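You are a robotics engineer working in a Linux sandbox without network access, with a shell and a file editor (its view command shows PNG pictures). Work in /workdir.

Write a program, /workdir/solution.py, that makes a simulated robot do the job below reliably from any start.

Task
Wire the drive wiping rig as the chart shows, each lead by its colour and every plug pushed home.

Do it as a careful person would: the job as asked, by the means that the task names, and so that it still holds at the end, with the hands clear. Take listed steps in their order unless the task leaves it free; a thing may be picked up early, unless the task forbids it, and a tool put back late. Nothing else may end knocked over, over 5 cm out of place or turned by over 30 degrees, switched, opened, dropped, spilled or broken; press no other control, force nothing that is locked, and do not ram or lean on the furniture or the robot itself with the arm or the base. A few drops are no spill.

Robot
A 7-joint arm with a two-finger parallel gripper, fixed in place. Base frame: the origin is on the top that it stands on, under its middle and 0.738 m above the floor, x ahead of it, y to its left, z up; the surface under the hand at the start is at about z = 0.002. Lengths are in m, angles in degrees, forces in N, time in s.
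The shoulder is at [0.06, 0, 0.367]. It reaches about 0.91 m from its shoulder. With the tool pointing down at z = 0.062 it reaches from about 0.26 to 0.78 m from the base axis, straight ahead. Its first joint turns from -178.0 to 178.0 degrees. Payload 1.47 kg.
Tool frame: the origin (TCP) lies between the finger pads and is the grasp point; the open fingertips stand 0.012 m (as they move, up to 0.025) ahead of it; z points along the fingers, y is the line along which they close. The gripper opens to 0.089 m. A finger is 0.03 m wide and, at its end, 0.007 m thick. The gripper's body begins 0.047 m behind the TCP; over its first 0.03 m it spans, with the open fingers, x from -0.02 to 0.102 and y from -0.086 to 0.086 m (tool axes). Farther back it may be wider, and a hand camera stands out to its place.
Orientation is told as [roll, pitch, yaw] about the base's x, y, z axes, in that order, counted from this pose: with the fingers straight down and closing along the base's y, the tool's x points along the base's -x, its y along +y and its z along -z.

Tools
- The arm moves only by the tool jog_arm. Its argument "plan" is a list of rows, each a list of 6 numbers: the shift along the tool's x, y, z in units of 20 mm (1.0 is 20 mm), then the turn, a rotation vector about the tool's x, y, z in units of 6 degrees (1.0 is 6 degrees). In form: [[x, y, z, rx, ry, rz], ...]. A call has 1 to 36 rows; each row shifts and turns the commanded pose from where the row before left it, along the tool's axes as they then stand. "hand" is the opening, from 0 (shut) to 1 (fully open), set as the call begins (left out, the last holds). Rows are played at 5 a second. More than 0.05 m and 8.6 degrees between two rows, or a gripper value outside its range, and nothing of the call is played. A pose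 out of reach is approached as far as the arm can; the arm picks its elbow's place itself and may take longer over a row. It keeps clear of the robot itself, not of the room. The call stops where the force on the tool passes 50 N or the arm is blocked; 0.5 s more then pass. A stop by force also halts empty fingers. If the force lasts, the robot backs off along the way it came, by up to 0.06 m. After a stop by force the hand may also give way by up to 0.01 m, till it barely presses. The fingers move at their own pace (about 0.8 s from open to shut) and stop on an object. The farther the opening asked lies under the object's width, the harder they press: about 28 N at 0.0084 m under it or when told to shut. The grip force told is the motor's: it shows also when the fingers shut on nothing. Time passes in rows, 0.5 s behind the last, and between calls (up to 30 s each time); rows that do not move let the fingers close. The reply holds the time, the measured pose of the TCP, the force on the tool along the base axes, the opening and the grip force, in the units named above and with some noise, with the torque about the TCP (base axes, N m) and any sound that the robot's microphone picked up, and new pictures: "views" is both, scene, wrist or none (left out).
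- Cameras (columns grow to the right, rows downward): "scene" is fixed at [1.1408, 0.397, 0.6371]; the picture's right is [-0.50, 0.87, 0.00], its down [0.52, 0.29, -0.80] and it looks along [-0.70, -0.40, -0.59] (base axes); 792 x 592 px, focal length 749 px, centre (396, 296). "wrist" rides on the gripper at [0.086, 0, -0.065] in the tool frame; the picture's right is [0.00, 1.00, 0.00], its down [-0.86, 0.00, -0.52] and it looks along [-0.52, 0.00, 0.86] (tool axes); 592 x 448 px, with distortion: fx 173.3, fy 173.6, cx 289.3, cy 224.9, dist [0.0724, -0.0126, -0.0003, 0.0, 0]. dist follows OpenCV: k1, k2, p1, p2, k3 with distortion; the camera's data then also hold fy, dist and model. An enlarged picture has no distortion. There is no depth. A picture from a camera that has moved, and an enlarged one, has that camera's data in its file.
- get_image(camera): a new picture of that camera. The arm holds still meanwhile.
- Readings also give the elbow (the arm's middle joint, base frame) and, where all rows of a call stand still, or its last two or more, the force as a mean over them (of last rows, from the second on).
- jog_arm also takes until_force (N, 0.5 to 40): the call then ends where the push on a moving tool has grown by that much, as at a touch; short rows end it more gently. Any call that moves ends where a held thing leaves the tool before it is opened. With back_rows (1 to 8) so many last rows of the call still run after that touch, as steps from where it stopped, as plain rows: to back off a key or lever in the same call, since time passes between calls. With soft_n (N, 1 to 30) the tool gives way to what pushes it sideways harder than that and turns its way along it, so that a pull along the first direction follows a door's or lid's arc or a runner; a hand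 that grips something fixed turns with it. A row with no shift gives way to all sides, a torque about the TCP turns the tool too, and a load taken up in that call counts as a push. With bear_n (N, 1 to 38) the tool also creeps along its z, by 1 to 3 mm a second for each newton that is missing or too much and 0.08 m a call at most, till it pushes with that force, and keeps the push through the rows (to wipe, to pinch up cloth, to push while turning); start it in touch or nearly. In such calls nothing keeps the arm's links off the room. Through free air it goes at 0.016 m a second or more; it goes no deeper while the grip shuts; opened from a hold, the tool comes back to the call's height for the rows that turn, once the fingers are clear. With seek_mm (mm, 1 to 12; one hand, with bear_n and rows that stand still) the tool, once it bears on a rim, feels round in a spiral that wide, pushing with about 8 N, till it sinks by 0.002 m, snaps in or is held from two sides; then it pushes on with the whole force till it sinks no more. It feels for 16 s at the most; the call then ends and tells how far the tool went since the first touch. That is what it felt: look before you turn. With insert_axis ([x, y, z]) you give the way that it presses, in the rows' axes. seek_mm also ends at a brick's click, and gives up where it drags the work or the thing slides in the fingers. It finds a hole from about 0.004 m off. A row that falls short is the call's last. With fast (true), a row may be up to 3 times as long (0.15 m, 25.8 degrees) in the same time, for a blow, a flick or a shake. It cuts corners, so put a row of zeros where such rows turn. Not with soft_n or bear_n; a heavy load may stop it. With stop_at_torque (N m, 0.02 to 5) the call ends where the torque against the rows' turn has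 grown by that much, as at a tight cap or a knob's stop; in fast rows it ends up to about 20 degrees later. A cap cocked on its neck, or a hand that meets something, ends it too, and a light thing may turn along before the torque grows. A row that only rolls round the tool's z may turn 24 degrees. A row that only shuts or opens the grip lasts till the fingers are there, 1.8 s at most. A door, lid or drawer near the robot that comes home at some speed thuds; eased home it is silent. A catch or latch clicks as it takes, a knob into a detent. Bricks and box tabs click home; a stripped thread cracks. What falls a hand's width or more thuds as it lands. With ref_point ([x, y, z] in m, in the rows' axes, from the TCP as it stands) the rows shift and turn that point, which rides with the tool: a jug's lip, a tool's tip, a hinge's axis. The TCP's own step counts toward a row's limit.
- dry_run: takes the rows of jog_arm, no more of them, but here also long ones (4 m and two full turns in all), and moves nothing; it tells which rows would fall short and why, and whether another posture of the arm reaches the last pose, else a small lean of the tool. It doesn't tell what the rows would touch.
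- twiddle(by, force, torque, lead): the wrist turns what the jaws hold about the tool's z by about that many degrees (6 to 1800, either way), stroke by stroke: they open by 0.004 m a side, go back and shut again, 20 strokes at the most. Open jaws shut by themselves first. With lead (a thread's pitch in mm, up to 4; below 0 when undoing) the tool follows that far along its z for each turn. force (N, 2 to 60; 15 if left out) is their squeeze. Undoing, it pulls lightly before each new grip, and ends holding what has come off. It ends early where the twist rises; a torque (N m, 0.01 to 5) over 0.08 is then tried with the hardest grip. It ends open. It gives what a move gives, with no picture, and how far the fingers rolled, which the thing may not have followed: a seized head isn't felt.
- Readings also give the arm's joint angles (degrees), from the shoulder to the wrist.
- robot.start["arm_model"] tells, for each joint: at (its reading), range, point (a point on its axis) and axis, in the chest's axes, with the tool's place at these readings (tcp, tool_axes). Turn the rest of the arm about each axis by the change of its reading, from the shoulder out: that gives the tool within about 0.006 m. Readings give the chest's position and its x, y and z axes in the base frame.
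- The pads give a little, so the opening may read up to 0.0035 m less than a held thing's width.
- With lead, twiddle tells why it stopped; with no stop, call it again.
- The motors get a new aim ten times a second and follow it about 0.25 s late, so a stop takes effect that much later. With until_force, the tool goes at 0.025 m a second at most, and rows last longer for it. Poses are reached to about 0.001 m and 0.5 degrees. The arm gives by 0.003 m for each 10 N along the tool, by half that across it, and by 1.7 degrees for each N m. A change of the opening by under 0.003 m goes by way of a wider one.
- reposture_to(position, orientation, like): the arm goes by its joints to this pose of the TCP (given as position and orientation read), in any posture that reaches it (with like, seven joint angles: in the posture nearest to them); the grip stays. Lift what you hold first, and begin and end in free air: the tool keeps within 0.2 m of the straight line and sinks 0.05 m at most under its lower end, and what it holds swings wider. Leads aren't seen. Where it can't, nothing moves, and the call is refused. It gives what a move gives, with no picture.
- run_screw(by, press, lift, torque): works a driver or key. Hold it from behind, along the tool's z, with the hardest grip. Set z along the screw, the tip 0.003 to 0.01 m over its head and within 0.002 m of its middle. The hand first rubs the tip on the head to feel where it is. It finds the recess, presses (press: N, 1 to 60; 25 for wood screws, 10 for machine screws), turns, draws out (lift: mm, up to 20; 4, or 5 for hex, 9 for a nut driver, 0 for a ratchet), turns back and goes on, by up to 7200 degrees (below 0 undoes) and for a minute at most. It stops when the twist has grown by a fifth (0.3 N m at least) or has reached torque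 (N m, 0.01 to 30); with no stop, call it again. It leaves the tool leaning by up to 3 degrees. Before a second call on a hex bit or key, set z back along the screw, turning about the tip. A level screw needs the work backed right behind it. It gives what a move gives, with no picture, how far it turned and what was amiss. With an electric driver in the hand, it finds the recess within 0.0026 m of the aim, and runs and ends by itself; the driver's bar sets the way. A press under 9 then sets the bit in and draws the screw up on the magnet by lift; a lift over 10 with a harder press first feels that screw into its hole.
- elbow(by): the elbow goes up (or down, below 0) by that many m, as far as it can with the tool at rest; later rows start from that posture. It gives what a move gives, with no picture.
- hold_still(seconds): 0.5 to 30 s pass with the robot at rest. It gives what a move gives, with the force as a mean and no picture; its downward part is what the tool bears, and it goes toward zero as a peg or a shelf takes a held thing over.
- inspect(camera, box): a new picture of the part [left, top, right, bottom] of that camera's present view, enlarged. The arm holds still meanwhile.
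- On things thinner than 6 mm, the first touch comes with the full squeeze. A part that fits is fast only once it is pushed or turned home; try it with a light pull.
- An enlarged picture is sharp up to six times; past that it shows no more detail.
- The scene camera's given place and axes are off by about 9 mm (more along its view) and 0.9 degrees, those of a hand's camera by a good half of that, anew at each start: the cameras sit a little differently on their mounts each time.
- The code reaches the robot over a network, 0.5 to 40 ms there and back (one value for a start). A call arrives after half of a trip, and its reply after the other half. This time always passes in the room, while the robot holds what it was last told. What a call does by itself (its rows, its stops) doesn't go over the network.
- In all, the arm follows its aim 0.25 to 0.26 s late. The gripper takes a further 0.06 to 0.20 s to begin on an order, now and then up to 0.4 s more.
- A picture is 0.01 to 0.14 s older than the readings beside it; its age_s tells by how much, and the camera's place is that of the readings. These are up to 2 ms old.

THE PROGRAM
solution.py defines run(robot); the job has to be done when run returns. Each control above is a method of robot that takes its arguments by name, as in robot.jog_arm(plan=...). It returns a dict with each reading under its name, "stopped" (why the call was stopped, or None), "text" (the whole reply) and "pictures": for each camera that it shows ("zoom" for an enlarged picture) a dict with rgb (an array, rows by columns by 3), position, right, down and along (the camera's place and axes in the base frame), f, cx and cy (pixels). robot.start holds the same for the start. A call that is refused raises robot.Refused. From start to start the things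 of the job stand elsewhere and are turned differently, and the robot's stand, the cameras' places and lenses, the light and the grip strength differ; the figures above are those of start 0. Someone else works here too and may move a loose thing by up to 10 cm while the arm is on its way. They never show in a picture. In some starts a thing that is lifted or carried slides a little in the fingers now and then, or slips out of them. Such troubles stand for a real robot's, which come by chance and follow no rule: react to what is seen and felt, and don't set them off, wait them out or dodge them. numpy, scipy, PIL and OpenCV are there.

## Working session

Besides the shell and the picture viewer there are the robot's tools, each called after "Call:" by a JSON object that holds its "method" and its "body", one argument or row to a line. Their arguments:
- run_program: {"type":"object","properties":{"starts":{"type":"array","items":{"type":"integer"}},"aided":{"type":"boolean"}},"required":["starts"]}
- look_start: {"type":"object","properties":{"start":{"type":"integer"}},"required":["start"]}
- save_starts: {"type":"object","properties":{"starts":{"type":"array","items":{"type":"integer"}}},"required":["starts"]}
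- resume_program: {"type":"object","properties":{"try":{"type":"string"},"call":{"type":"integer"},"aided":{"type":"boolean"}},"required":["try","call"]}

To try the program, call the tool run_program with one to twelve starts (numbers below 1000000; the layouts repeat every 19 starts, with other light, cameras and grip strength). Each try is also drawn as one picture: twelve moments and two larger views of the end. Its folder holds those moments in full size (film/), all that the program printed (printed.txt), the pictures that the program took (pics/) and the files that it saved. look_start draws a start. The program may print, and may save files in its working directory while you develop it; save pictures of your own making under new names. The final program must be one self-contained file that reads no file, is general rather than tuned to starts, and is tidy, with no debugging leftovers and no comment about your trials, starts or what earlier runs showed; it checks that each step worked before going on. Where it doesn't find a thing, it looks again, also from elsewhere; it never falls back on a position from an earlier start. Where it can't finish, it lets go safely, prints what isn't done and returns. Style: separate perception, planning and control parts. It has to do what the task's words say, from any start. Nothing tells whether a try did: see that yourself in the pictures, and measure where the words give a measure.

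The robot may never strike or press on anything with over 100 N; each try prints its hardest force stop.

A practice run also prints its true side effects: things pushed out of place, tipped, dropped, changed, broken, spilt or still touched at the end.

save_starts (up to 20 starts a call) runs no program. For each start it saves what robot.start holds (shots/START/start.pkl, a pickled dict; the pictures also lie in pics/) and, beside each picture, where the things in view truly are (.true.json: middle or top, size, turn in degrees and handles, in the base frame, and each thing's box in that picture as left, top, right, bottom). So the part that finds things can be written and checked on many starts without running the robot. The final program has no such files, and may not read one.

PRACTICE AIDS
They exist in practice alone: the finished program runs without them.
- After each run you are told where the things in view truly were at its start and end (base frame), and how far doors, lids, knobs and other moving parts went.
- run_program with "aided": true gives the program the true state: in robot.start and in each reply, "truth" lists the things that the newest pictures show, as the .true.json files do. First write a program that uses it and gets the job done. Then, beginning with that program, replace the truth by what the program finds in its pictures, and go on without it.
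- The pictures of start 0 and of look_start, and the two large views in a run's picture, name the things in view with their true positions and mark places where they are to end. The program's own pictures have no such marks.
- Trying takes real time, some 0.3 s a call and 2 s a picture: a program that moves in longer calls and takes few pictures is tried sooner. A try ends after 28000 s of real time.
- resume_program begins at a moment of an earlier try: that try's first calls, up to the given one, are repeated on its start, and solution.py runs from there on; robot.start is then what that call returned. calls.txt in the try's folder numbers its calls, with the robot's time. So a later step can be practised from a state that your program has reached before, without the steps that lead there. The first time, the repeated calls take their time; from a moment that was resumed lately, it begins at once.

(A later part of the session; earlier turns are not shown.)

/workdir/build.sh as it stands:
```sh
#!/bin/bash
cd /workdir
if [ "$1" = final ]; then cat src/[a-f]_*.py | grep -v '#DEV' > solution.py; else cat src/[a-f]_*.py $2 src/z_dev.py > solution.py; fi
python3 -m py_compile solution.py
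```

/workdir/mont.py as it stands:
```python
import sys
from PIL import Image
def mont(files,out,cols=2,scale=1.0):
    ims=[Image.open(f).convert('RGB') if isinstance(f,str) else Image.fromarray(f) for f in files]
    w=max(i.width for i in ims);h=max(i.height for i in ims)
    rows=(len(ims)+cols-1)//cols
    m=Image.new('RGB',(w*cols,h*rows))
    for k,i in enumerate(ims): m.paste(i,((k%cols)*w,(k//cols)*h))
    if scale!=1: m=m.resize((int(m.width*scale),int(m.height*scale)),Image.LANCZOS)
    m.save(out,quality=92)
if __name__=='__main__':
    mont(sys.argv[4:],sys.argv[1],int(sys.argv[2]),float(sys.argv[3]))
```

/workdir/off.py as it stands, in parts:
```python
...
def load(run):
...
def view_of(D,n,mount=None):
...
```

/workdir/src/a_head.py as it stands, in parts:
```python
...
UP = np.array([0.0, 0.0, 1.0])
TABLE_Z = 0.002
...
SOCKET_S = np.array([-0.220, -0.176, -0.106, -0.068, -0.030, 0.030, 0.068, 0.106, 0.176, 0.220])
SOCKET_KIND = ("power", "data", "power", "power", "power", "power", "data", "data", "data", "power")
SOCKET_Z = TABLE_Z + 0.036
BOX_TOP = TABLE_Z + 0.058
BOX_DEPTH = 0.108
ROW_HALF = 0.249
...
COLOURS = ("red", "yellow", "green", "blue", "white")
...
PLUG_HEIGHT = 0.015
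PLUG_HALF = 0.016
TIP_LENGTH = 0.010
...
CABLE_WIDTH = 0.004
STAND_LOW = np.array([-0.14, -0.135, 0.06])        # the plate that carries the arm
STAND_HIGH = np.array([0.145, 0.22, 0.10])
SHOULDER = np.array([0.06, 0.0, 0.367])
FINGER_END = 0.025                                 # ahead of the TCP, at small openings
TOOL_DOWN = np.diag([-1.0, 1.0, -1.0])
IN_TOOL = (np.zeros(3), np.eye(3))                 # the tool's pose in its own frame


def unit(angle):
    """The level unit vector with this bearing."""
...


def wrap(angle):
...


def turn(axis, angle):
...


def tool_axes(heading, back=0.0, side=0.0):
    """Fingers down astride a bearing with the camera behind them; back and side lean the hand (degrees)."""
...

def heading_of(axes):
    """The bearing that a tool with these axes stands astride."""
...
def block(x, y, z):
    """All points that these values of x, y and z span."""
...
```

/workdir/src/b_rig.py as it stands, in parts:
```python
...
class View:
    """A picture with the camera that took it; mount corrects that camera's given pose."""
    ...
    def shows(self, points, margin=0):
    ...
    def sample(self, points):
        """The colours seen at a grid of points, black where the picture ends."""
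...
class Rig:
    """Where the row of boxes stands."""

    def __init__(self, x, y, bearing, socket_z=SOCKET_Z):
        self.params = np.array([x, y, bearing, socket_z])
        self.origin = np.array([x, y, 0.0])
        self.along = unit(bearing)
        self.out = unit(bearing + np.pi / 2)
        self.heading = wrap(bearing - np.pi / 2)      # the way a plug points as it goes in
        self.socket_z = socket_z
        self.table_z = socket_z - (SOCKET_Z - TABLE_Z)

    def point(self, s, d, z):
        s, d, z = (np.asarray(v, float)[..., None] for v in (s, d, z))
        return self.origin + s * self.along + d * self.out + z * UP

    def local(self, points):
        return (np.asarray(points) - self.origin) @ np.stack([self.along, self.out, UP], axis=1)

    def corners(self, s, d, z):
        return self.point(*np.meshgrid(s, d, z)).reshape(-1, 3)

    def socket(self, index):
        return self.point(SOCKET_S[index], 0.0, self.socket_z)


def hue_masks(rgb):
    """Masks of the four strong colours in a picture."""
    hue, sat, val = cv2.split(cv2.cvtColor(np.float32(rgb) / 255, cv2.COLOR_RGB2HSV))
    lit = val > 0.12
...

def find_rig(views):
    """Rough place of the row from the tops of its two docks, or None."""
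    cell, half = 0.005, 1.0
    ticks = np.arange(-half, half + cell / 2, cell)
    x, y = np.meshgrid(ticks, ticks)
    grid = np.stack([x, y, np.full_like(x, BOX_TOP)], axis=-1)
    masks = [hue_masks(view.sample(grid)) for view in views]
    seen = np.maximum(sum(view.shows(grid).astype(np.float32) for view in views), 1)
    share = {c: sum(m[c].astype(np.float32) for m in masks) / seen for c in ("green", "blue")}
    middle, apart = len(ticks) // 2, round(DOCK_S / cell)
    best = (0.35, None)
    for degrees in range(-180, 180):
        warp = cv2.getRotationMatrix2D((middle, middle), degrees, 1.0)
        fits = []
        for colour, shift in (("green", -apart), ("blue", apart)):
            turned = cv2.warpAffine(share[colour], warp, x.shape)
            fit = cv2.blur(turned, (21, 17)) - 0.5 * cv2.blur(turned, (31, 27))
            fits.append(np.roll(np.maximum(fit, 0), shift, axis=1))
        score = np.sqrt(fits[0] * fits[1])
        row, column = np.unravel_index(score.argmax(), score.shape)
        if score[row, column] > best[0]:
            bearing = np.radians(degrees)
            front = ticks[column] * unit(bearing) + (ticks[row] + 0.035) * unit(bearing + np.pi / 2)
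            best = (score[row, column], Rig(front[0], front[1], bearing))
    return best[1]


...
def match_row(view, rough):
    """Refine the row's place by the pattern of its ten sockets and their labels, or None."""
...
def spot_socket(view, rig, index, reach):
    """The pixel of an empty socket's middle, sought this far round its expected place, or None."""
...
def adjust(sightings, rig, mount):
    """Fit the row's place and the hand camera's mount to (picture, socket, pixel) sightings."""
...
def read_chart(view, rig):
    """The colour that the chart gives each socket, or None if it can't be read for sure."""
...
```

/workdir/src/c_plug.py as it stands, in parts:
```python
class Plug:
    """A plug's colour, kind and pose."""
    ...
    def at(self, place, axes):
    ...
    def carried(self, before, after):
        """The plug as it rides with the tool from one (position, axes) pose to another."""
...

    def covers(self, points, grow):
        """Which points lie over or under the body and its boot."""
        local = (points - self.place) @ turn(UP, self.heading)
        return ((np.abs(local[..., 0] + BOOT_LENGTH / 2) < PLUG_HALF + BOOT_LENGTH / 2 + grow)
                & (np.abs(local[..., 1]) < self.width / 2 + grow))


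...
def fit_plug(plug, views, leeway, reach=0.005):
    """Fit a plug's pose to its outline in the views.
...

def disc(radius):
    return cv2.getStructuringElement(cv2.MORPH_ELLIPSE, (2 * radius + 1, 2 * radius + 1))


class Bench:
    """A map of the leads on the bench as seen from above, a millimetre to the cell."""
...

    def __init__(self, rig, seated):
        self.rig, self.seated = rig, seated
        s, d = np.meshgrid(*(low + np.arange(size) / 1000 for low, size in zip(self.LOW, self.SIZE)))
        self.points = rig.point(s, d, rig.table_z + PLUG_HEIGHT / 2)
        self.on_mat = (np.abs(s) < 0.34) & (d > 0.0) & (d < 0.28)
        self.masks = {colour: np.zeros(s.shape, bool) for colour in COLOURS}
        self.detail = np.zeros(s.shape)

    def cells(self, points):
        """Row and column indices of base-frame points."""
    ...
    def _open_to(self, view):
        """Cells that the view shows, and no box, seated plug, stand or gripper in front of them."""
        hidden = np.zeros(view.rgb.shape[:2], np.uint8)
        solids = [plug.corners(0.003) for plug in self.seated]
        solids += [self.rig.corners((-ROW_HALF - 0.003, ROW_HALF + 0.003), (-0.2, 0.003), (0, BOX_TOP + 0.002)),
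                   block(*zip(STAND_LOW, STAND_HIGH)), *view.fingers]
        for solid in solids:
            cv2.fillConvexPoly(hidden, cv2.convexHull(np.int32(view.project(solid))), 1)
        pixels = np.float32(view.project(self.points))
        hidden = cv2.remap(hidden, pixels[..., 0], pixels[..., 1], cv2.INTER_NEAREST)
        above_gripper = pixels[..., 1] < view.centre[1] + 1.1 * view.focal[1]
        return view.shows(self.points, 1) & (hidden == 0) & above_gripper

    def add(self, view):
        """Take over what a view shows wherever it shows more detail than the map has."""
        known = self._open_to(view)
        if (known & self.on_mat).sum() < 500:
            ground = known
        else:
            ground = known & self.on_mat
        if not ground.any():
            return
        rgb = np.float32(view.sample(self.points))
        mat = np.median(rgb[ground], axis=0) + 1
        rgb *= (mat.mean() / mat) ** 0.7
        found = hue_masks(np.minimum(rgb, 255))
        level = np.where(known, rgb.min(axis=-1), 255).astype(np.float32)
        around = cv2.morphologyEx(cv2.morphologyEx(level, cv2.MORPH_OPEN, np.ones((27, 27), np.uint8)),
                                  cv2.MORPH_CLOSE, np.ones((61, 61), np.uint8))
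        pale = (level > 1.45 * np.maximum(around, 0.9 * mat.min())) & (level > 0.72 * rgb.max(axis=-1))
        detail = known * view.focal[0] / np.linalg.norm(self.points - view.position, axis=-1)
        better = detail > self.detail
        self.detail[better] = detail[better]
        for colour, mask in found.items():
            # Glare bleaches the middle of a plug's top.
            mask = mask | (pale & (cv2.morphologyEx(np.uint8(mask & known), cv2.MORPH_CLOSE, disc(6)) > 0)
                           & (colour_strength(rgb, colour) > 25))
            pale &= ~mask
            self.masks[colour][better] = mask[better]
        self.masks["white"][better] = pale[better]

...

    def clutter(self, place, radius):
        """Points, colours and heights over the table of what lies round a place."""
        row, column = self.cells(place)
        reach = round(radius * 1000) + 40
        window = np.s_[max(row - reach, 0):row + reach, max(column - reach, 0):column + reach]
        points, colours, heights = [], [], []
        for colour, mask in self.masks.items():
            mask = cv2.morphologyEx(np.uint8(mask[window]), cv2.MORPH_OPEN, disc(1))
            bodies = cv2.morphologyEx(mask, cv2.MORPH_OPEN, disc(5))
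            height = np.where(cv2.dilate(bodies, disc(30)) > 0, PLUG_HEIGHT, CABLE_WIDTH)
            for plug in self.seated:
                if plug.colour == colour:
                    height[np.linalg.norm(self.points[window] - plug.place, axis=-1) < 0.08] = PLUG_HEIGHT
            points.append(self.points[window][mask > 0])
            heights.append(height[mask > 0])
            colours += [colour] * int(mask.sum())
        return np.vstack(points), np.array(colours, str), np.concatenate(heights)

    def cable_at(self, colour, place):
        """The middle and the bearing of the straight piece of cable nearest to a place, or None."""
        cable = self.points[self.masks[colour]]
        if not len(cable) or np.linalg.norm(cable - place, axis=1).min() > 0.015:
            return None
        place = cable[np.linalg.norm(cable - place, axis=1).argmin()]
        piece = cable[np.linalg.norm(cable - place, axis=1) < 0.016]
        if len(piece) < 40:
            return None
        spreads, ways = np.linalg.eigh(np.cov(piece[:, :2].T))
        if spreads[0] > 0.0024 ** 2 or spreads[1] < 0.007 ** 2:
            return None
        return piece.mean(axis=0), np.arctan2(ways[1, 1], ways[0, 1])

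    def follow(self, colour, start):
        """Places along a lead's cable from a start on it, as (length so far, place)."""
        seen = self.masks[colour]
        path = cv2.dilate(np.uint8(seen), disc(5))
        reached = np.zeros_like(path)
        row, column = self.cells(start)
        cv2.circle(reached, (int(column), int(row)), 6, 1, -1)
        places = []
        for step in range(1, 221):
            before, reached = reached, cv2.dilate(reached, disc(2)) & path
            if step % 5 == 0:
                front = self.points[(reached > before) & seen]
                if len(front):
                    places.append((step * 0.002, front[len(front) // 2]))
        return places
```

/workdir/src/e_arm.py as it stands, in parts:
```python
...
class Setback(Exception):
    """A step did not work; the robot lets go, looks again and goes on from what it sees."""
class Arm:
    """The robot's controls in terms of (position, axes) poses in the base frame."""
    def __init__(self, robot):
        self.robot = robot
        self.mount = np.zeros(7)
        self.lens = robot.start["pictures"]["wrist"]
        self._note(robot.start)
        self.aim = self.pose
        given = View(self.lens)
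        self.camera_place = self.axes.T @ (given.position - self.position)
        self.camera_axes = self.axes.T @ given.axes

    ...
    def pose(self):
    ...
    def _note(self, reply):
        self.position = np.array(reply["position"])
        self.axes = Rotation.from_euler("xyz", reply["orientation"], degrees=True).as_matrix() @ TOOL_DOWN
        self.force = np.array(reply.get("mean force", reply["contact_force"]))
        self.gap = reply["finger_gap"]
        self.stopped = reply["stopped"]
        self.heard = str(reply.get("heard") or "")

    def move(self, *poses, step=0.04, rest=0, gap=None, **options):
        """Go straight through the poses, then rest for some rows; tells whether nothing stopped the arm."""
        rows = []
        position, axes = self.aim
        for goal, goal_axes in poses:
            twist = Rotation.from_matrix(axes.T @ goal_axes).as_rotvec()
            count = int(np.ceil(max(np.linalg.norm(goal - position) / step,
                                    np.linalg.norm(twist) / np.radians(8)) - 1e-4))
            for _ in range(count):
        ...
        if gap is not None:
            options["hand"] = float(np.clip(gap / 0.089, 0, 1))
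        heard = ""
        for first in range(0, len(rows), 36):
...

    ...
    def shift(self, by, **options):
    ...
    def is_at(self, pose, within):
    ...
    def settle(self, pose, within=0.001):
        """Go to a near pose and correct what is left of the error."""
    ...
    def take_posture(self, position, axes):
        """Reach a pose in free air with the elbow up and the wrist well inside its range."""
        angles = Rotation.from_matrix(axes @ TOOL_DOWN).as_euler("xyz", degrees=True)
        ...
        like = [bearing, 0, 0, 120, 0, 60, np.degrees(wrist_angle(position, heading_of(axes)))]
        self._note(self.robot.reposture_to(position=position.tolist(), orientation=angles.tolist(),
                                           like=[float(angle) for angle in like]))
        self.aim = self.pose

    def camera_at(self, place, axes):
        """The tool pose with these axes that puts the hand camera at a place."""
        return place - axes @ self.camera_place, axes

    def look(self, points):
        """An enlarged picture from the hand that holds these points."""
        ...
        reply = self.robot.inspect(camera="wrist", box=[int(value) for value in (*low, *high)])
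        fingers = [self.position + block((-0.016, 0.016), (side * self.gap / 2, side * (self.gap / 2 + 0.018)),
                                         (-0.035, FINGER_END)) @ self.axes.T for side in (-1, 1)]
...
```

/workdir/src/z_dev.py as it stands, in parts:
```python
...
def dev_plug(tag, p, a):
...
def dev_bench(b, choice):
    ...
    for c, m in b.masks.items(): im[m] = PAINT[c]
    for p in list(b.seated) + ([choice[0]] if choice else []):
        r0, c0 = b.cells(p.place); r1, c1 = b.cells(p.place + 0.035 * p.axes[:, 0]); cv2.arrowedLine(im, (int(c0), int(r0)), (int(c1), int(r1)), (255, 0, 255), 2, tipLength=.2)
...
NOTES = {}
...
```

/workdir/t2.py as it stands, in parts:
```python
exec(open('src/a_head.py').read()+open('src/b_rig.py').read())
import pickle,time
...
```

```bash
cd /workdir && cat > t8.py <<'EOF'
from off import *
D=load('008_start3')
print(D['by'][195]['r']['text'])
print(D['by'][190]['r']['text'])
D=load('008_start0')
ns=[e['n'] for e in D['log'] if e['name']=='inspect' and e['who'].startswith('close_in') and e['n']>170][:3]
ns+=[e['n'] for e in D['log'] if e['name']=='inspect' and e['who'].startswith('tow') and e['n']>140][:1]
print(ns)
mont([view_of(D,n).rgb for n in ns],'v/m.jpg',2,0.9)
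EOF
python3 t8.py
```

```text
t: 293.1
position: [0.6199, 0.0726, 0.2355]
orientation: [0.1, -0.1, -89.8]
contact_force: [-0.5, 0.2, 0.1]
moment: [-0.02, 0.02, -0.01]
finger_gap: 0.03
gripper_force: 0.0
joint angles: [16.0, 73.8, -60.2, 25.5, -123.5, -92.6, 83.9]
elbow: [0.3498, 0.0359, 0.4233]
out of reach, approached as far as the arm can: row 8 (row 8: joint 6 at its end (1 is at the shoulder); short by 0.017 m and 0.0 degrees)
joints allow a turn about the tool's z of: [90.0, -260.0]
chest position: [0.0, -0.0001, 0.367]
chest axes: [[1.0, 0.0, 0.0], [0.0, 1.0, 0.0], [0.0, 0.0, 1.0]]
t: 286.1
position: [0.2569, -0.0456, 0.0568]
orientation: [-0.2, 1.8, -89.5]
contact_force: [0.6, -0.6, -1.2]
mean force: [0.68, 7.58, 1.48]
moment: [-0.03, -0.02, 0.0]
finger_gap: 0.0148
gripper_force: 28.3
joint angles: [-2.9, 17.9, -28.9, 159.2, -121.2, -11.7, 0.5]
elbow: [0.193, -0.0327, 0.6338]
joints allow a turn about the tool's z of: [200.0, -240.0]
the tool went since the first touch: [-0.0002, -0.0083, 0.0009]
chest position: [0.0, -0.0001, 0.367]
chest axes: [[1.0, 0.0, 0.0], [0.0, 1.0, 0.0], [0.0, 0.0, 1.0]]
heard: snap
stopped in row 3: it sank and bears again, or is held from two sides; the commanded pose is now the measured one
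[181, 197, 213, 153]
```

View /workdir/v/m.jpg

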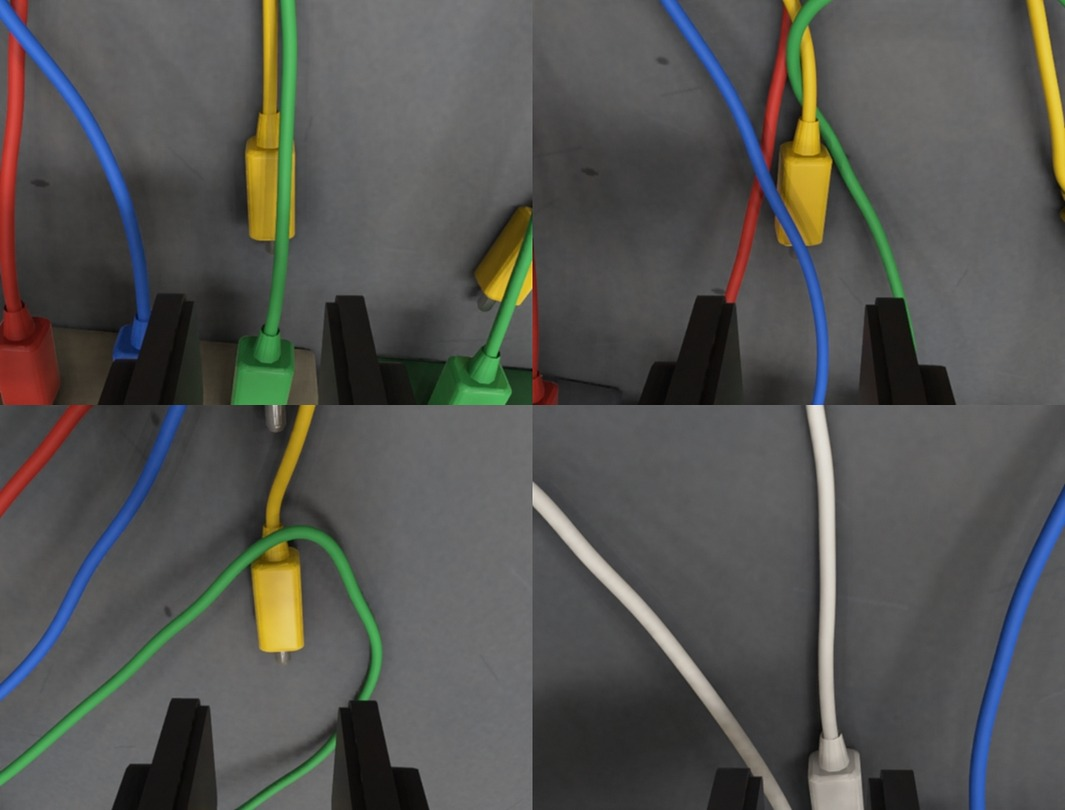

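```bash
cd /workdir && grep -h 'tow/wire' runs/008_start1/out.txt | grep -v inspect | cut -c1-200 | head -20; grep -h 'grip False' -A12 runs/008_start1/out.txt | cut -c1-160; grep -h 'push_home' runs/008_start*/out.txt | cut -c1-100 | head -12
```

```text
  #59 tow/wire t98 p[ 618.6 -485.8   29.7] o[-0.1, 10.0, 151.3] F[0.2 0.2 0. ] g16.9 j-1,-15 {'stopped': 'stopped in row 7: the force on the tool changed by as much as was aske'}
  #60 tow/wire t99 p[ 618.6 -485.8   29.7] o[-0.1, 10.0, 151.3] F[ 0.9 -0.4  0.6] g16.9 j-1,-15 
  #61 tow/wire t101 p[ 618.6 -485.8   29.7] o[-0.1, 10.0, 151.3] F[ 0.1 -0.   0.3] g3.1 j-1,-15 
  #62 tow/wire t101 p[ 617.7 -484.8   36.4] o[-0.1, 9.9, 151.3] F[-0.4  0.2 -0.8] g3.1 j-1,-15 
  #63 tow/wire t112 p[ 492.1 -269.5   37.9] o[-0.1, 10.0, 151.3] F[-0.3  0.  -0.7] g3.1 j-1,-10 
  #189 tow/wire t288 p[ 460.  -381.    27.1] o[0.0, 0.0, -63.7] F[ 0.3 -0.6  0. ] g16.5 j55,-120 {'stopped': 'stopped in row 6: the force on the tool changed by as much as was aske'}
  #190 tow/wire t288 p[ 460.  -381.    27.1] o[0.0, -0.1, -63.7] F[ 0.1 -0.1 -0.2] g16.5 j55,-120 
  #191 tow/wire t290 p[ 460.  -380.9   27.1] o[0.0, -0.1, -63.7] F[0.2 0.1 0. ] g2.6 j55,-120 
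  #192 tow/wire t291 p[ 460.6 -381.    36.1] o[0.0, -0.1, -63.6] F[-0.6 -0.1  0.4] g2.6 j56,-121 
  #193 tow/wire t296 p[ 569.2 -381.    36. ] o[0.0, 0.0, -63.7] F[1.  0.5 0. ] g2.6 j55,-123 
  #235 tow/wire t366 p[ 467.3 -405.3   27.3] o[0.2, -0.1, -105.5] F[0.9 0.  0.2] g16.9 j50,-84 {'stopped': 'stopped in row 7: the force on the tool changed by as much as was aske'}
  #236 tow/wire t366 p[ 467.5 -405.4   27.3] o[0.2, -0.2, -105.5] F[-0.4  0.6  0.2] g16.9 j50,-84 
  #237 tow/wire t368 p[ 466.6 -405.    28.3] o[0.2, -0.2, -105.5] F[ 0.1 -0.2  0. ] g3.1 j50,-84 
  #238 tow/wire t369 p[ 467.  -405.5   35.5] o[0.2, -0.2, -105.5] F[ 0.1  0.  -0.5] g3.1 j51,-84 
  #239 tow/wire t371 p[ 514.5 -388.1   36.1] o[0.2, -0.2, -105.5] F[ 0.3  0.2 -0.9] g3.1 j50,-82 
grip False True
  #207 travel/lay_down t316 p[ 556.7 -427.4   43.3] o[0.2, 0.0, 69.9] F[ 0.  -0.8 -0.7] g17.8 j22,82 
  #208 lay_down/wire t318 p[ 555.9 -428.4   29.9] o[0.1, -0.1, 69.9] F[1.7 0.1 1.3] g17.8 j21,82 
  #209 let_go/lay_down t319 p[ 555.7 -428.3   28.7] o[0.1, -0.1, 69.9] F[ 0.1 -0.3  0.5] g28.3 j21,82 
  #210 let_go/lay_down t321 p[ 556.5 -428.1   95. ] o[0.1, -0.1, 69.9] F[ 0.2 -0.2  0.2] g28.3 j24,82 
  #211 travel/survey t326 p[ 500.6 -399.6  234.9] o[-0.2, -0.1, -134.8] F[0.9 0.6 0.5] g30.0 j59,-63 
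  #212 survey/wire_all inspect 
  #213 travel/survey t329 p[ 287.  -189.4  236.8] o[-0.2, 0.1, -134.9] F[-0.5  0.  -1.1] g30.0 j124,-51 
  #214 survey/wire_all inspect 
STEP green 7 [232. 149.  10.] phi 78.0
  #215 travel/close_in t332 p[ 561.7 -437.6  104.6] o[0.0, 0.0, -56.9] F[ 1.  -1.2  0.4] g27.6 j58,-139 
  #216 close_in/wire inspect 
sight green [ 562.1 -440.5   10.5] h-57 pitch0.0 a1.00 | err [ 0.  -0.5  0.5] h-57.0 tilt90
  #35 push_home/insert t55 p[497.3 -93.2  58.6] o[-0.9, 2.0, -89.7] F[-0.8  6.8  1. ] g15.0 j-6,-113
  #54 push_home/insert t83 p[556.4 -92.8  59.2] o[0.6, 3.0, -89.2] F[0.2 7.6 0.2] g14.8 j-0,-108 {'s
  #72 push_home/insert t109 p[633.4 -95.6  60.5] o[-0.6, 5.7, -90.0] F[-0.9  7.4  0. ] g18.3 j-0,-10
  #90 push_home/insert t135 p[703.7 -90.   63.8] o[-1.2, -6.7, -89.9] F[-1.1  7.8  1. ] g18.1 j-3,-9
  #109 push_home/insert t161 p[306.5 -89.5  60.2] o[0.8, -5.8, -89.6] F[0.7 7.2 0.8] g14.6 j-112,-42
  #128 push_home/insert t186 p[350.7 -93.9  57.2] o[0.0, 3.0, -89.5] F[0.1 6.9 1.4] g18.1 j-129,-63 
  #145 push_home/insert t210 p[595.2 -93.7  59.6] o[-0.6, 5.5, -89.6] F[-0.8  7.3  0.6] g17.9 j-137,
  #31 push_home/insert t51 p[ 285.1 -346.8   58.9] o[-0.2, 2.8, -134.5] F[5.2 5.4 1.1] g14.6 j-2,-11
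  #48 push_home/insert t82 p[ 327.8 -390.3   60. ] o[-2.0, 8.0, -134.9] F[5.6 6.2 0.1] g14.5 j8,-109
  #49 push_home/insert t83 p[ 327.8 -390.3   60. ] o[-1.9, 7.9, -134.8] F[ 0.2 -0.5  0.1] g14.5 j8,-
  #80 push_home/insert t138 p[ 430.9 -493.2   58.6] o[-0.7, 3.6, -134.8] F[4.4 5.5 0.7] g18.0 j2,-10
  #98 push_home/insert t162 p[ 150.5 -212.5   62.7] o[0.4, 2.6, -134.2] F[5.9 4.6 1.5] g14.7 j23,-12
```

```bash
cd /workdir && sed -n '/#38 /,/#53 /p' runs/008_start1/out.txt | cut -c1-330; grep -h "heard" runs/008_start*/out.txt | grep -o "'heard': .*" | sort | uniq -c;  grep -h 'push_home' runs/008_start*/out.txt | grep -v snap | cut -c1-300
```

```text
  #38 travel/close_in t62 p[ 381.  -328.1  103.5] o[-0.1, -0.2, -148.9] F[-0.2 -0.1  0.1] g25.4 j-0,-77 
  #39 close_in/wire inspect 
sight red [ 381.7 -329.4   10.8] h-145 pitch-0.0 a1.00 | err [ 0.4 -0.1  0.8] h215.0 tilt90
  #40 close_in/wire t63 p[ 384.9 -327.1   53.3] o[0.1, -0.1, -145.4] F[0.1 0.8 0.2] g25.4 j0,-79 
  #41 close_in/wire inspect 
sight red [ 380.9 -329.7    8.9] h-146 pitch2.2 a1.00 | err [ 1.4 -0.2 -0.9] h215.0 tilt90
  #42 settle/grasp t64 p[ 385.  -327.5   47.7] o[0.1, -0.1, -145.4] F[-0.2 -0.5 -0.7] g25.4 j0,-79 
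  #43 grasp/wire t65 p[ 383.5 -327.8   28.6] o[0.1, -0.1, -145.4] F[-0.4 -1.4  0.5] g25.4 j0,-79 
  #44 grasp/wire t67 p[ 383.5 -327.9   28.5] o[0.1, -0.1, -145.9] F[-0.2 -0.4  0.1] g15.2 j0,-79 
grip True True
  #45 travel/insert t69 p[ 342.9 -375.3   57.4] o[-0.1, 2.0, -135.2] F[0.1 0.4 0.1] g15.2 j3,-100 
  #46 sight_held/insert inspect 
expected red [ 341.1 -377.    37.7] h-135 pitch0.1 a0.00 | err [ 1.4 -0.6 -1.3] h225.0 tilt88
held red [ 340.2 -377.8   36.5] h-135 pitch1.4 a0.96 | err [ 2.6 -0.7 -2.4] h225.0 tilt88
  #47 settle/insert t70 p[ 336.6 -379.8   58.9] o[0.2, 3.4, -135.2] F[0.4 0.  0.2] g15.2 j5,-103 
  #48 push_home/insert t82 p[ 327.8 -390.3   60. ] o[-2.0, 8.0, -134.9] F[5.6 6.2 0.1] g14.5 j8,-109 {'stopped': 'stopped in row 3: it sank and bears again, or is held from two sides; ', 'the tool went since the first touch': [-0.003, -0.0041, 0.0015]}
pushed red [ 326.2 -390.9   38.9] h-135 pitch-4.6 a0.93
  #49 push_home/insert t83 p[ 327.8 -390.3   60. ] o[-1.9, 7.9, -134.8] F[ 0.2 -0.5  0.1] g14.5 j8,-109 {'stopped': 'stopped in row 4: the force on the tool changed by as much as was aske'}
  #50 let_go/insert t84 p[ 327.8 -390.3   59.9] o[-2.0, 7.9, -134.8] F[ 0.  -0.1  0.1] g23.0 j8,-109 
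  #51 let_go/insert t85 p[ 327.8 -389.3   94.9] o[-1.9, 7.9, -134.8] F[-0.6 -1.  -0.3] g23.0 j9,-109 
  #52 travel/survey t87 p[ 499.  -399.8  236.2] o[-0.1, 0.0, -135.0] F[-0.9 -0.8 -0.5] g30.1 j7,-85 
  #53 survey/wire_all inspect 
     31 'heard': 'snap'}
  #48 push_home/insert t82 p[ 327.8 -390.3   60. ] o[-2.0, 8.0, -134.9] F[5.6 6.2 0.1] g14.5 j8,-109 {'stopped': 'stopped in row 3: it sank and bears again, or is held from two sides; ', 'the tool went since the first touch': [-0.003, -0.0041, 0.0015]}
  #49 push_home/insert t83 p[ 327.8 -390.3   60. ] o[-1.9, 7.9, -134.8] F[ 0.2 -0.5  0.1] g14.5 j8,-109 {'stopped': 'stopped in row 4: the force on the tool changed by as much as was aske'}
  #106 push_home/insert t162 p[652.9 -47.4  61.8] o[0.6, 13.0, -90.6] F[-0.2  9.5  0. ] g17.9 j2,-111 {'stopped': 'stopped in row 3: it sank and bears again, or is held from two sides; ', 'the tool went since the first touch': [0.0005, -0.0058, 0.002]}
  #107 push_home/insert t164 p[652.9 -47.3  61.8] o[0.6, 12.7, -90.6] F[ 0.   0.3 -1.8] g17.9 j2,-111 {'stopped': 'stopped in row 4: the force on the tool changed by as much as was aske'}
```

```bash
cd /workdir && python3 - <<'EOF'
from off import *
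D=load('008_start1'); print(D['notes'])
EOF
cat > /tmp/x1.py <<'EOF'

def run(robot):
    robot.start = dict(robot.start, pictures=robot.get_image(camera='wrist')['pictures'])
    arm = Arm(robot)
    out = unit(np.radians(45)); left = unit(np.radians(-45))
    p0, a0 = arm.pose
    def back():
        arm.aim = arm.pose
        arm.shift(0.022 * out, step=0.003)
    for name, dz, dy in (('ref', 0, 0), ('ref', -0.0024, 0), ('ref', -0.0045, 0.001), ('plain', -0.0024, 0), ('plain', -0.001, 0), ('plain', -0.0038, 0), ('plain', -0.0024, 0.001), ('plain', -0.0024, -0.002), ('plain', 0, 0), ('two', 0, 0)):
        print('---', name, dz, dy)
        arm.settle((p0 + dz * UP + dy * left, turn(left, np.radians(-2)) @ a0), 0.0006)
        inward = (arm.axes.T @ -out).tolist()
        if name == 'ref':
            arm.move(rest=3, bear_n=17, seek_mm=5, insert_axis=inward, ref_point=[-0.028, 0, 0.019])
        elif name == 'plain':
            arm.shift(-0.03 * out, step=0.002, until_force=15)
        else:
            arm.move(rest=3, bear_n=9, seek_mm=5, insert_axis=inward)
            arm.shift(-0.03 * out, step=0.002, until_force=22)
        back()
    arm.shift(0.08 * out + 0.06 * UP)
    for deg in (70, 90, 110, 130, 150):
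        print(deg, robot.dry_run(plan=[[0, 0, 0, 0, 0, -deg / 6]])['text'][:300])
EOF
./build.sh dev /tmp/x1.py; sed -n 45,49p runs/008_start1/calls.txt | cut -c1-150
```

```text
{'rig': array([ 0.29297658, -0.38156264, -0.78541631,  0.03807849]), 'mount': array([-0.00326117, -0.00315109, -0.00066545,  0.0022441 ,  0.00197338,
        0.00403657, -0.00453717]), 'camera_place': array([ 0.08609882,  0.00075027, -0.064     ])}
45 69.4 s jog_arm
46 69.4 s inspect
47 70.3 s jog_arm
48 81.8 s jog_arm
49 83.0 s jog_arm
```

Call:
{"method": "resume_program", "body": {
  "try": "008_start1",
  "call": 47
}}

```text
start 1: the program ran to its end; ended at 155 s after 51 calls; force stops 0; side effects: wipe red lead a is still touched; picture: runs/009_start1/film.png
truly, at the start (base frame, m): green data lead middle [0.573, -0.549, 0.005]; green lead plug middle [0.525, -0.673, 0.009], turned 142.0 degrees; green lead plug middle [0.464, -0.626, 0.01], turned 142.0 degrees; yellow power lead middle [0.51, -0.323, 0.005]; yellow lead plug middle [0.456, -0.445, 0.01], turned 140.0 degrees; yellow lead plug middle [0.398, -0.396, 0.01], turned 140.0 degrees; red power lead middle [0.461, -0.228, 0.005]; red lead plug middle [0.378, -0.332, 0.01], turned 125.0 degrees; red lead plug middle [0.334, -0.269, 0.01], turned 125.0 degrees; blue data lead middle [0.332, -0.099, 0.007]; blue lead plug middle [0.305, -0.227, 0.01], turned 150.0 degrees; blue lead plug middle [0.239, -0.189, 0.01], turned 150.0 degrees; white power lead middle [0.418, -0.054, -0.002]; white lead plug middle [0.333, -0.156, 0.01], turned 124.0 degrees; white lead plug middle [0.291, -0.093, 0.01], turned 124.0 degrees
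truly, at the end (base frame, m): green data lead middle [0.573, -0.549, 0.005]; green lead plug middle [0.525, -0.673, 0.009], turned 142.0 degrees; green lead plug middle [0.464, -0.626, 0.01], turned 142.0 degrees; yellow power lead middle [0.51, -0.323, 0.005]; yellow lead plug middle [0.456, -0.445, 0.01], turned 140.0 degrees; yellow lead plug middle [0.398, -0.396, 0.01], turned 140.0 degrees; red power lead middle [0.415, -0.251, 0.038]; red lead plug middle [0.395, -0.323, 0.098], turned 135.0 degrees; red lead plug middle [0.28, -0.352, 0.038], turned 135.0 degrees; blue data lead middle [0.332, -0.099, 0.007]; blue lead plug middle [0.305, -0.227, 0.01], turned 150.0 degrees; blue lead plug middle [0.239, -0.189, 0.01], turned 150.0 degrees; white power lead middle [0.418, -0.054, -0.002]; white lead plug middle [0.333, -0.156, 0.01], turned 124.0 degrees; white lead plug middle [0.291, -0.093, 0.01], turned 124.0 degrees; wiring chart middle [0.063, -0.521, 0.135], turned 137.0 degrees
truly, parts that move: parts box lid flap turns from 90 (shut) to 0 (open) degrees: 0 at the start, 0 to 0 on the way, 0 at the end
```

```bash
cd /workdir && sed "s/'stopped': 'stopped in row//; s/it sank and bears again, or is held from two sides/SANK/; s/the force on the tool changed by as much as was aske/FORCE/; s/the tool went since the first touch/went/; s/ j[-0-9]*,[-0-9]*//; s/<module>.[a-z_]*//" runs/009_start1/out.txt | cut -c1-260 | awk '!/settle/ || !s {print} {s=/settle/}' | grep -v dry_run
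```

```text
  #1  get_image 
--- ref 0 0
  #2 settle t71 p[ 336.9 -380.3   59.1] o[0.1, 1.6, -135.2] F[ 0.  -0.1 -0.5] g15.1 
  #3 75 p[ 326.6 -390.2   57.8] o[-0.1, 2.3, -134.4] F[ 4.1  5.1 -0.8] g15.1 { 3: SANK; ', 'went': [-0.0048, -0.0045, -0.0001], 'heard': 'snap'}
  #4 back t77 p[ 341.8 -375.1   57.6] o[-0.1, 2.3, -134.3] F[-0.1  0.3 -0.3] g15.1 {'heard': 'pop'}
--- ref -0.0024 0
  #5 settle t78 p[ 337.  -379.3   57.4] o[0.5, 1.5, -135.2] F[-0.1  0.   0.6] g15.1 
  #8 86 p[ 326.6 -390.3   57.7] o[-0.1, 1.9, -134.7] F[5.6 5.3 0.2] g14.8 { 3: SANK; ', 'went': [-0.0049, -0.0047, 0.0002], 'heard': 'snap'}
  #9 back t88 p[ 342.1 -374.8   56.7] o[-0.2, 2.0, -134.6] F[ 0.8 -0.2 -0.4] g14.8 {'heard': 'pop'}
--- ref -0.0045 0.001
  #10 settle t89 p[ 336.6 -380.1   54.7] o[0.2, 1.5, -135.0] F[-0.2 -0.1 -0.4] g14.8 
  #13 95 p[ 326.5 -390.3   57.3] o[0.2, 1.9, -134.7] F[4.3 5.3 1.5] g14.8 { 3: SANK; ', 'went': [-0.0065, -0.0057, 0.002], 'heard': 'snap'}
  #14 back t97 p[ 342.  -374.2   56.5] o[0.2, 1.9, -134.6] F[ 0.4 -0.5 -0.2] g14.8 {'heard': 'pop'}
--- plain -0.0024 0
  #15 settle t98 p[ 336.8 -379.6   56.8] o[0.4, 1.5, -135.1] F[ 0.4 -0.1 -0.8] g14.8 
  #16  t101 p[ 326.7 -390.1   57.3] o[0.2, 1.5, -134.7] F[ 1.9 -0.5 -0.8] g14.8 { 14: the force on the tool changed by as much as was ask', 'heard': 'snap'}
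  #17 back t103 p[ 341.4 -375.2   56.8] o[0.2, 1.5, -135.3] F[ 0.2 -0.2 -0.8] g14.8 {'heard': 'pop'}
--- plain -0.001 0
  #18 settle t104 p[ 336.2 -379.7   58.1] o[0.2, 1.5, -135.2] F[ 0.7 -0.7 -0.4] g14.8 
  #19  t107 p[ 326.7 -390.3   57.5] o[0.4, 1.9, -134.9] F[ 0.8  1.1 -0.1] g14.8 { 14: the force on the tool changed by as much as was ask', 'heard': 'snap'}
  #20 back t110 p[ 341.5 -374.3   58.3] o[0.2, 1.5, -135.6] F[ 0.  -1.5 -0.3] g14.8 {'heard': 'pop'}
--- plain -0.0038 0
  #21 settle t110 p[ 336.1 -379.9   55.5] o[0.0, 0.8, -135.5] F[ 0.2 -0.1  0.3] g14.8 
  #24  t116 p[ 326.6 -390.4   56.7] o[0.3, 1.5, -135.0] F[ 0.6 -0.6 -0.4] g14.8 { 14: the force on the tool changed by as much as was ask', 'heard': 'snap'}
  #25 back t118 p[ 341.2 -374.3   56.2] o[0.3, 1.3, -135.2] F[-0.3 -0.3  0.2] g14.8 {'heard': 'pop'}
--- plain -0.0024 0.001
  #26 settle t119 p[ 337.4 -380.5   55.8] o[0.3, 1.3, -135.2] F[ 0.3  0.3 -0.8] g14.8 
  #29  t124 p[ 326.7 -390.6   56.8] o[-0.4, 1.5, -135.0] F[ 0.2  1.1 -0.5] g14.8 { 14: the force on the tool changed by as much as was ask', 'heard': 'snap'}
  #30 back t126 p[ 342.4 -376.2   55.4] o[-0.1, 1.1, -135.5] F[-0.4  0.1 -0.6] g14.8 {'heard': 'pop'}
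--- plain -0.0024 -0.002
  #31 settle t127 p[ 334.8 -378.7   56.1] o[0.3, 1.4, -135.5] F[ 0.   0.1 -0.9] g14.8 
  #34  t132 p[ 326.2 -389.9   56.7] o[0.9, 1.5, -134.5] F[ 2.5 -2.4 -0.2] g14.8 { 15: the force on the tool changed by as much as was ask', 'heard': 'snap'}
  #35 back t134 p[ 340.4 -373.6   55.6] o[0.4, 1.3, -134.9] F[ 0.   1.3 -0.6] g14.8 {'heard': 'pop'}
--- plain 0 0
  #36 settle t135 p[ 336.5 -379.2   58.7] o[-0.3, 1.4, -135.5] F[-0.5  0.3 -0.8] g14.8 
  #38  t138 p[ 332.5 -384.4   56.9] o[0.2, 1.5, -135.3] F[ 1.9 -1.5 -2.9] g14.8 { 6: FORCE'}
  #39 back t140 p[ 347.4 -368.2   58.6] o[0.1, 1.3, -135.4] F[ 0.  -0.2 -0.8] g14.8 
--- two 0 0
  #40 settle t141 p[ 335.9 -379.8   60.6] o[0.1, 1.3, -135.5] F[ 0.2 -0.5 -0.5] g14.8 
  #43 149 p[ 329.6 -387.7   57.9] o[-0.5, 2.7, -134.9] F[5.3 4.4 0.7] g14.8 { 3: SANK; ', 'went': [-0.0021, -0.0034, -0.0006]}
  #44  t152 p[ 326.2 -390.6   57.7] o[-0.5, 3.2, -134.3] F[ 0.7  0.2 -0.8] g15.2 { 12: the force on the tool changed by as much as was ask', 'heard': 'snap'}
  #45 back t154 p[ 341.5 -375.9   57.5] o[-0.4, 2.7, -134.8] F[ 0.6  1.3 -0.2] g15.1 {'heard': 'pop'}
  #46  t155 p[ 399.1 -318.9  117. ] o[-0.4, 2.6, -134.9] F[-0.2 -0.1  0.2] g15.1 
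70 every row is in reach
90 every row is in reach
110 every row is in reach
130 every row is in reach
150 would fall short: row 1 (row 1: joint 7 at its end (1 is at the shoulder); short by 0.0 m and 15.0 degrees; another posture of the arm reaches the last pose)
real time 121
```

```bash
cd /workdir && cp -r src src_v1 && python3 - <<'EOF'
import re
def sub(path, old, new, count=1):
    s = open(path).read()
    assert old in s, (path, old)
    open(path, 'w').write(s.replace(old, new, count))

sub('src/a_head.py', '''FINGER_END = 0.025                                 # ahead of the TCP, at small openings
''', '''FINGER_END = 0.025                                 # ahead of the TCP, at small openings
FINGER_HALF = 0.015
FINGER_THICK = 0.007
WIDE_OPEN = 0.089
''')
sub('src/b_rig.py', '''    """Where the row of boxes stands."""
''', '''    """Where the row of boxes stands, and which plugs are seated in it (by socket)."""
''')
sub('src/b_rig.py', '''        self.table_z = socket_z - (SOCKET_Z - TABLE_Z)
''', '''        self.table_z = socket_z - (SOCKET_Z - TABLE_Z)
        self.seated = {}
''')
sub('src/b_rig.py', '''        return self.point(SOCKET_S[index], 0.0, self.socket_z)
''', '''        return self.point(SOCKET_S[index], 0.0, self.socket_z)

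    def anchors(self, colour):
        """Where a lead is plugged in."""
        return [plug.place for plug in self.seated.values() if plug.colour == colour]
''')

p = 'src/c_plug.py'
sub(p, '''    def covers(self, points, grow):
        """Which points lie over or under the body and its boot."""
        local = (points - self.place) @ turn(UP, self.heading)
''', '''    def local(self, points):
        """Points as seen from the plug: ahead of it, to its left and above it."""
        return (points - self.place) @ turn(UP, self.heading)

    def covers(self, points, grow):
        """Which points lie over or under the body and its boot."""
        local = self.local(points)
''')
sub(p, '''def disc(radius):''', '''def fit_lying_plug(plug, view, table_z):
    """Fit a loose plug, which lies flat on the table unless the view shows otherwise."""
    fitted, agreed = fit_plug(plug, [view], (0.01, 0.01, 0.004, 0.01, 0.08, 0.3))
    flat = plug.at(np.r_[fitted.place[:2], table_z + PLUG_HEIGHT / 2], turn(UP, fitted.heading))
    if np.abs(flat.corners() - fitted.corners()).max() < 0.0028:
        return fit_plug(flat, [view], (0.01, 0.01, 1e-5, 1e-4, 1e-4, 0.3), reach=0.003)
    return fitted, agreed


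def disc(radius):''')
sub(p, '''    def __init__(self, rig, seated):
        self.rig, self.seated = rig, seated
''', '''    def __init__(self, rig):
        self.rig = rig
''')
sub(p, '''        self.detail = np.zeros(s.shape)
''', '''        self.detail = np.zeros(s.shape)
        self.seen_from = np.zeros(self.points.shape)
''')
sub(p, 'for plug in self.seated]', 'for plug in self.rig.seated.values()]')
sub(p, '''        if (known & self.on_mat).sum() < 500:
            ground = known
        else:
            ground = known & self.on_mat
''', '''        ground = known & self.on_mat if (known & self.on_mat).sum() > 500 else known
''')
sub(p, '''        self.detail[better] = detail[better]
''', '''        self.detail[better] = detail[better]
        self.seen_from[better] = view.position
''')
s = open(p).read()
a, b = s.index('    def clutter('), s.index('    def cable_at(')
s = s[:a] + '''    def has(self, plug):
        """Whether the map shows a plug's own colour where that plug is."""
        return self.masks[plug.colour][plug.covers(self.points, -0.002)].mean() > 0.3

    def crosses(self, upper, lower):
        """Whether one lead lies over another, as it then cuts that one's line."""
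        line = cv2.morphologyEx(np.uint8(self.masks[lower]), cv2.MORPH_OPEN, disc(1))
        pieces = np.float32(ndimage.label(line, np.ones((3, 3)))[0])
        between = cv2.dilate(pieces, disc(5)) > cv2.erode(np.where(line, pieces, np.float32(np.inf)), disc(5))
        return (between & self.masks[upper]).sum() > 5

    def clutter(self, place, radius):
        """The leads round a place: map points, lines of sight to them, colours, and which are of a plug's body."""
        row, column = self.cells(place)
        reach = round(radius * 1000)
        window = np.s_[max(row - reach, 0):row + reach, max(column - reach, 0):column + reach]
        parts = []
        for colour, mask in self.masks.items():
            mask = cv2.morphologyEx(np.uint8(mask[window]), cv2.MORPH_OPEN, disc(1))
            bulky = cv2.morphologyEx(mask, cv2.MORPH_OPEN, disc(5))[mask > 0] > 0
            points = self.points[window][mask > 0]
            sights = self.seen_from[window][mask > 0] - points
            parts.append((points, sights / sights[:, 2:], np.full(len(points), colour), bulky))
        return [np.concatenate(part) for part in zip(*parts)]

''' + s[b:]
s += '''
    def loose_end(self, colour, kind):
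        """A guess at a hidden plug, where its cable is last seen; None if the map shows no such cable."""
        pieces, count = ndimage.label(cv2.dilate(np.uint8(self.masks[colour] & self.on_mat), disc(5)))
        if not count:
            return None
        cable = self.points[pieces == np.bincount(pieces[pieces > 0]).argmax()]
        other_end = (self.rig.anchors(colour) or [self.rig.point(0, 1, 0)])[0]
        places = self.follow(colour, cable[np.linalg.norm(cable - other_end, axis=1).argmin()])
        return Plug(colour, kind, places[-1][1], turn(UP, self.rig.heading)) if places else None
'''
s = s.replace('''        return places


    def loose_end''', '''        return places

    def loose_end''').replace('''        return places



    def loose_end''', '''        return places

    def loose_end''')
open(p, 'w').write(s.rstrip('\n') + '\n\n\n')
EOF
cat > src/d_plan.py <<'EOF'
# ======================================================================================
# Planning
# ======================================================================================
class Grip:
    """A tool pose and the opening with which the fingers come down to it.

    sink is how far the fingers reach below the top of what they take. A true grip holds a
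    plug so that it can be pushed into a socket.
    """

    def __init__(self, position, axes, gap, sink=0.0, true=False):
        self.position, self.axes, self.gap, self.sink, self.true = position, axes, gap, sink, true
        self.fingertips = position + FINGER_END * axes[:, 2]

    def above(self, height=0.0):
        return self.position + height * UP, self.axes

    def following(self, before, after):
        """The same grip on a plug that has moved over the table."""
        swing = turn(UP, after.heading - before.heading)
        position = np.r_[after.place[:2], before.place[2]] + swing @ (self.position - before.place)
        return Grip(position, swing @ self.axes, self.gap, self.sink, self.true)


class Surroundings:
    """What lies round a loose plug, in that plug's axes."""

    def __init__(self, bench, plug):
        points, sights, colours, bulky = bench.clutter(plug.place, 0.09)
        x, y, _ = plug.local(points).T
        tail = (x < 0) & (np.abs(y) < -0.004 - 0.35 * x)
        own = (colours == plug.colour) & (plug.covers(points, 0.003) | plug.covers(points - 0.004 * plug.axes[:, 0], 0.003) | tail)
        glints = (colours == "white") & (np.abs(x) < 0.029) & (np.abs(y) < plug.width / 2)
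        foreign = ~own & ~glints
        self.on_table = plug.local(points[foreign])
        self.bodies = plug.local(points[foreign & bulky])
        # One view does not tell how high a cable hangs, so it counts all along the line of sight.
        self.overhead = np.vstack([plug.local(points[foreign & ~bulky] + rise * sights[foreign & ~bulky])
                                   for rise in (0.01, 0.02, 0.03)])


def count_within(points, middle, half_length, half_width):
    return int(np.all(np.abs(points[:, :2] - middle[:2]) < (half_length, half_width), axis=1).sum())


def spare_reach(position, axes):
    """How much farther the arm could stretch at this tool pose."""
    wrist = (position - 0.247 * axes[:, 2] - SHOULDER) @ axes
    return 0.649 - np.hypot(np.hypot(wrist[0], wrist[1]) - 0.076, wrist[2])


def wrist_angle(position, heading):
    """About the last joint's angle for a hand that points down, with the elbow straight up."""
    middle = np.radians(-50)
    return middle + wrap(np.pi + np.arctan2(position[1], position[0] - SHOULDER[0]) - heading - middle)


def hand_points(gap):
    """Points all over the hand in the tool's frame, at this opening."""
    half = gap / 2
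    parts = [((-FINGER_HALF, FINGER_HALF), half + FINGER_THICK, (0.012, FINGER_END)),     # fingertips
             ((-FINGER_HALF, FINGER_HALF), half + 0.015, (-0.03, 0.012)),                 # fingers
             ((-0.012, 0.012), 0.062 + 0.27 * gap, (-0.085, -0.04)),                      # knuckles
             ((-0.025, 0.025), 0.056, (-0.08, -0.047)),                                   # body
             ((-0.06, 0.045), 0.056, (-0.2, -0.08)),                                      # wrist
             ((0.03, 0.104), 0.022, (-0.1, -0.047))]                                      # camera
    return np.vstack([block(*(np.linspace(low, high, 2 + int((high - low) / 0.014))
                              for low, high in (x, (-y, y), z))) for x, y, z in parts])


def hand_is_clear(rig, position, axes, gap, margin=0.003):
    """Whether the hand keeps off the table, the boxes, seated plugs, the drives, the chart and the robot."""
    hand = hand_points(gap)
    points = position + hand @ axes.T
    local = rig.local(points)

    def inside(cloud, low, high, extra=0.0):
        return np.all((cloud > np.array(low) - margin - extra) & (cloud < np.array(high) + margin + extra),
                      axis=1).any()

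    return not (points[hand[:, 2] < -0.035, 2].min() < rig.table_z + 0.03
                or inside(local, (-ROW_HALF, -BOX_DEPTH, 0), (ROW_HALF, 0, BOX_TOP))
                or inside(local, (-ROW_HALF, -BOX_DEPTH, 0), (ROW_HALF, -0.075, 0.115), 0.004)
                or inside(local, (-0.28, -0.4, 0), (0.28, -0.125, 0.28), 0.004)
                or any(inside(local, (s - 0.009, 0, 0), (s + 0.009, 0.05, rig.socket_z + PLUG_HEIGHT / 2))
                       for s in SOCKET_S[list(rig.seated)])
                or inside(points, STAND_LOW, STAND_HIGH, 0.006)
                or np.linalg.norm(points[:, :2] - SHOULDER[:2], axis=1).min() < 0.09 + margin)


def can_reach(rig, grip, margin=0.0):
    angle = np.degrees(wrist_angle(grip.position, heading_of(grip.axes)))
    return (spare_reach(grip.position, grip.axes) > 0.008 + margin and -190 < angle < 105
            and all(hand_is_clear(rig, *grip.above(height), grip.gap, 0.003 + margin) for height in (0, 0.04)))


def body_grip(plug, floor, play=0.005, shift=0.0, back=0, side=0, reverse=False):
    """A grip astride a plug with the fingers' lowest corner just above a floor; None if it would not hold.

    play is the room beside each finger; shift moves the fingers towards the tip.
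    """
    axes = tool_axes(plug.heading + np.pi * reverse, back, side)
    gap = plug.width + 2 * play
    pitch, roll = np.abs(axes[2, :2])
    lowest = max(floor, plug.place[2] - PLUG_HEIGHT / 2 - 0.001) + 0.0015
    rise = lowest + FINGER_HALF * pitch + (gap / 2 + FINGER_THICK) * roll - plug.place[2]
    left = unit(plug.heading + np.pi / 2)
    ends = plug.place + (shift - 0.004) * unit(plug.heading) + rise * (UP - left * axes[2, 1] / (left @ axes[:, 1]))
    depth = PLUG_HEIGHT / 2 - rise - (plug.width / 2 + 0.002) * roll + 0.007 * pitch
    if depth < 0.0045:
        return None
    true = depth > 0.0078 and not reverse and shift == 0 and 0 <= back <= 14 and abs(side) <= 8
    return Grip(ends - FINGER_END * axes[:, 2], axes, gap, plug.corners()[:, 2].max() - lowest, true)


def plan_plug_grip(rig, plug, around=None):
    """The most upright true grip on a plug, else one that will do to move it, else None."""
    styles = [(0.0, back, side, reverse) for back in (0, 7, -10, 14, -20, 20, -30)
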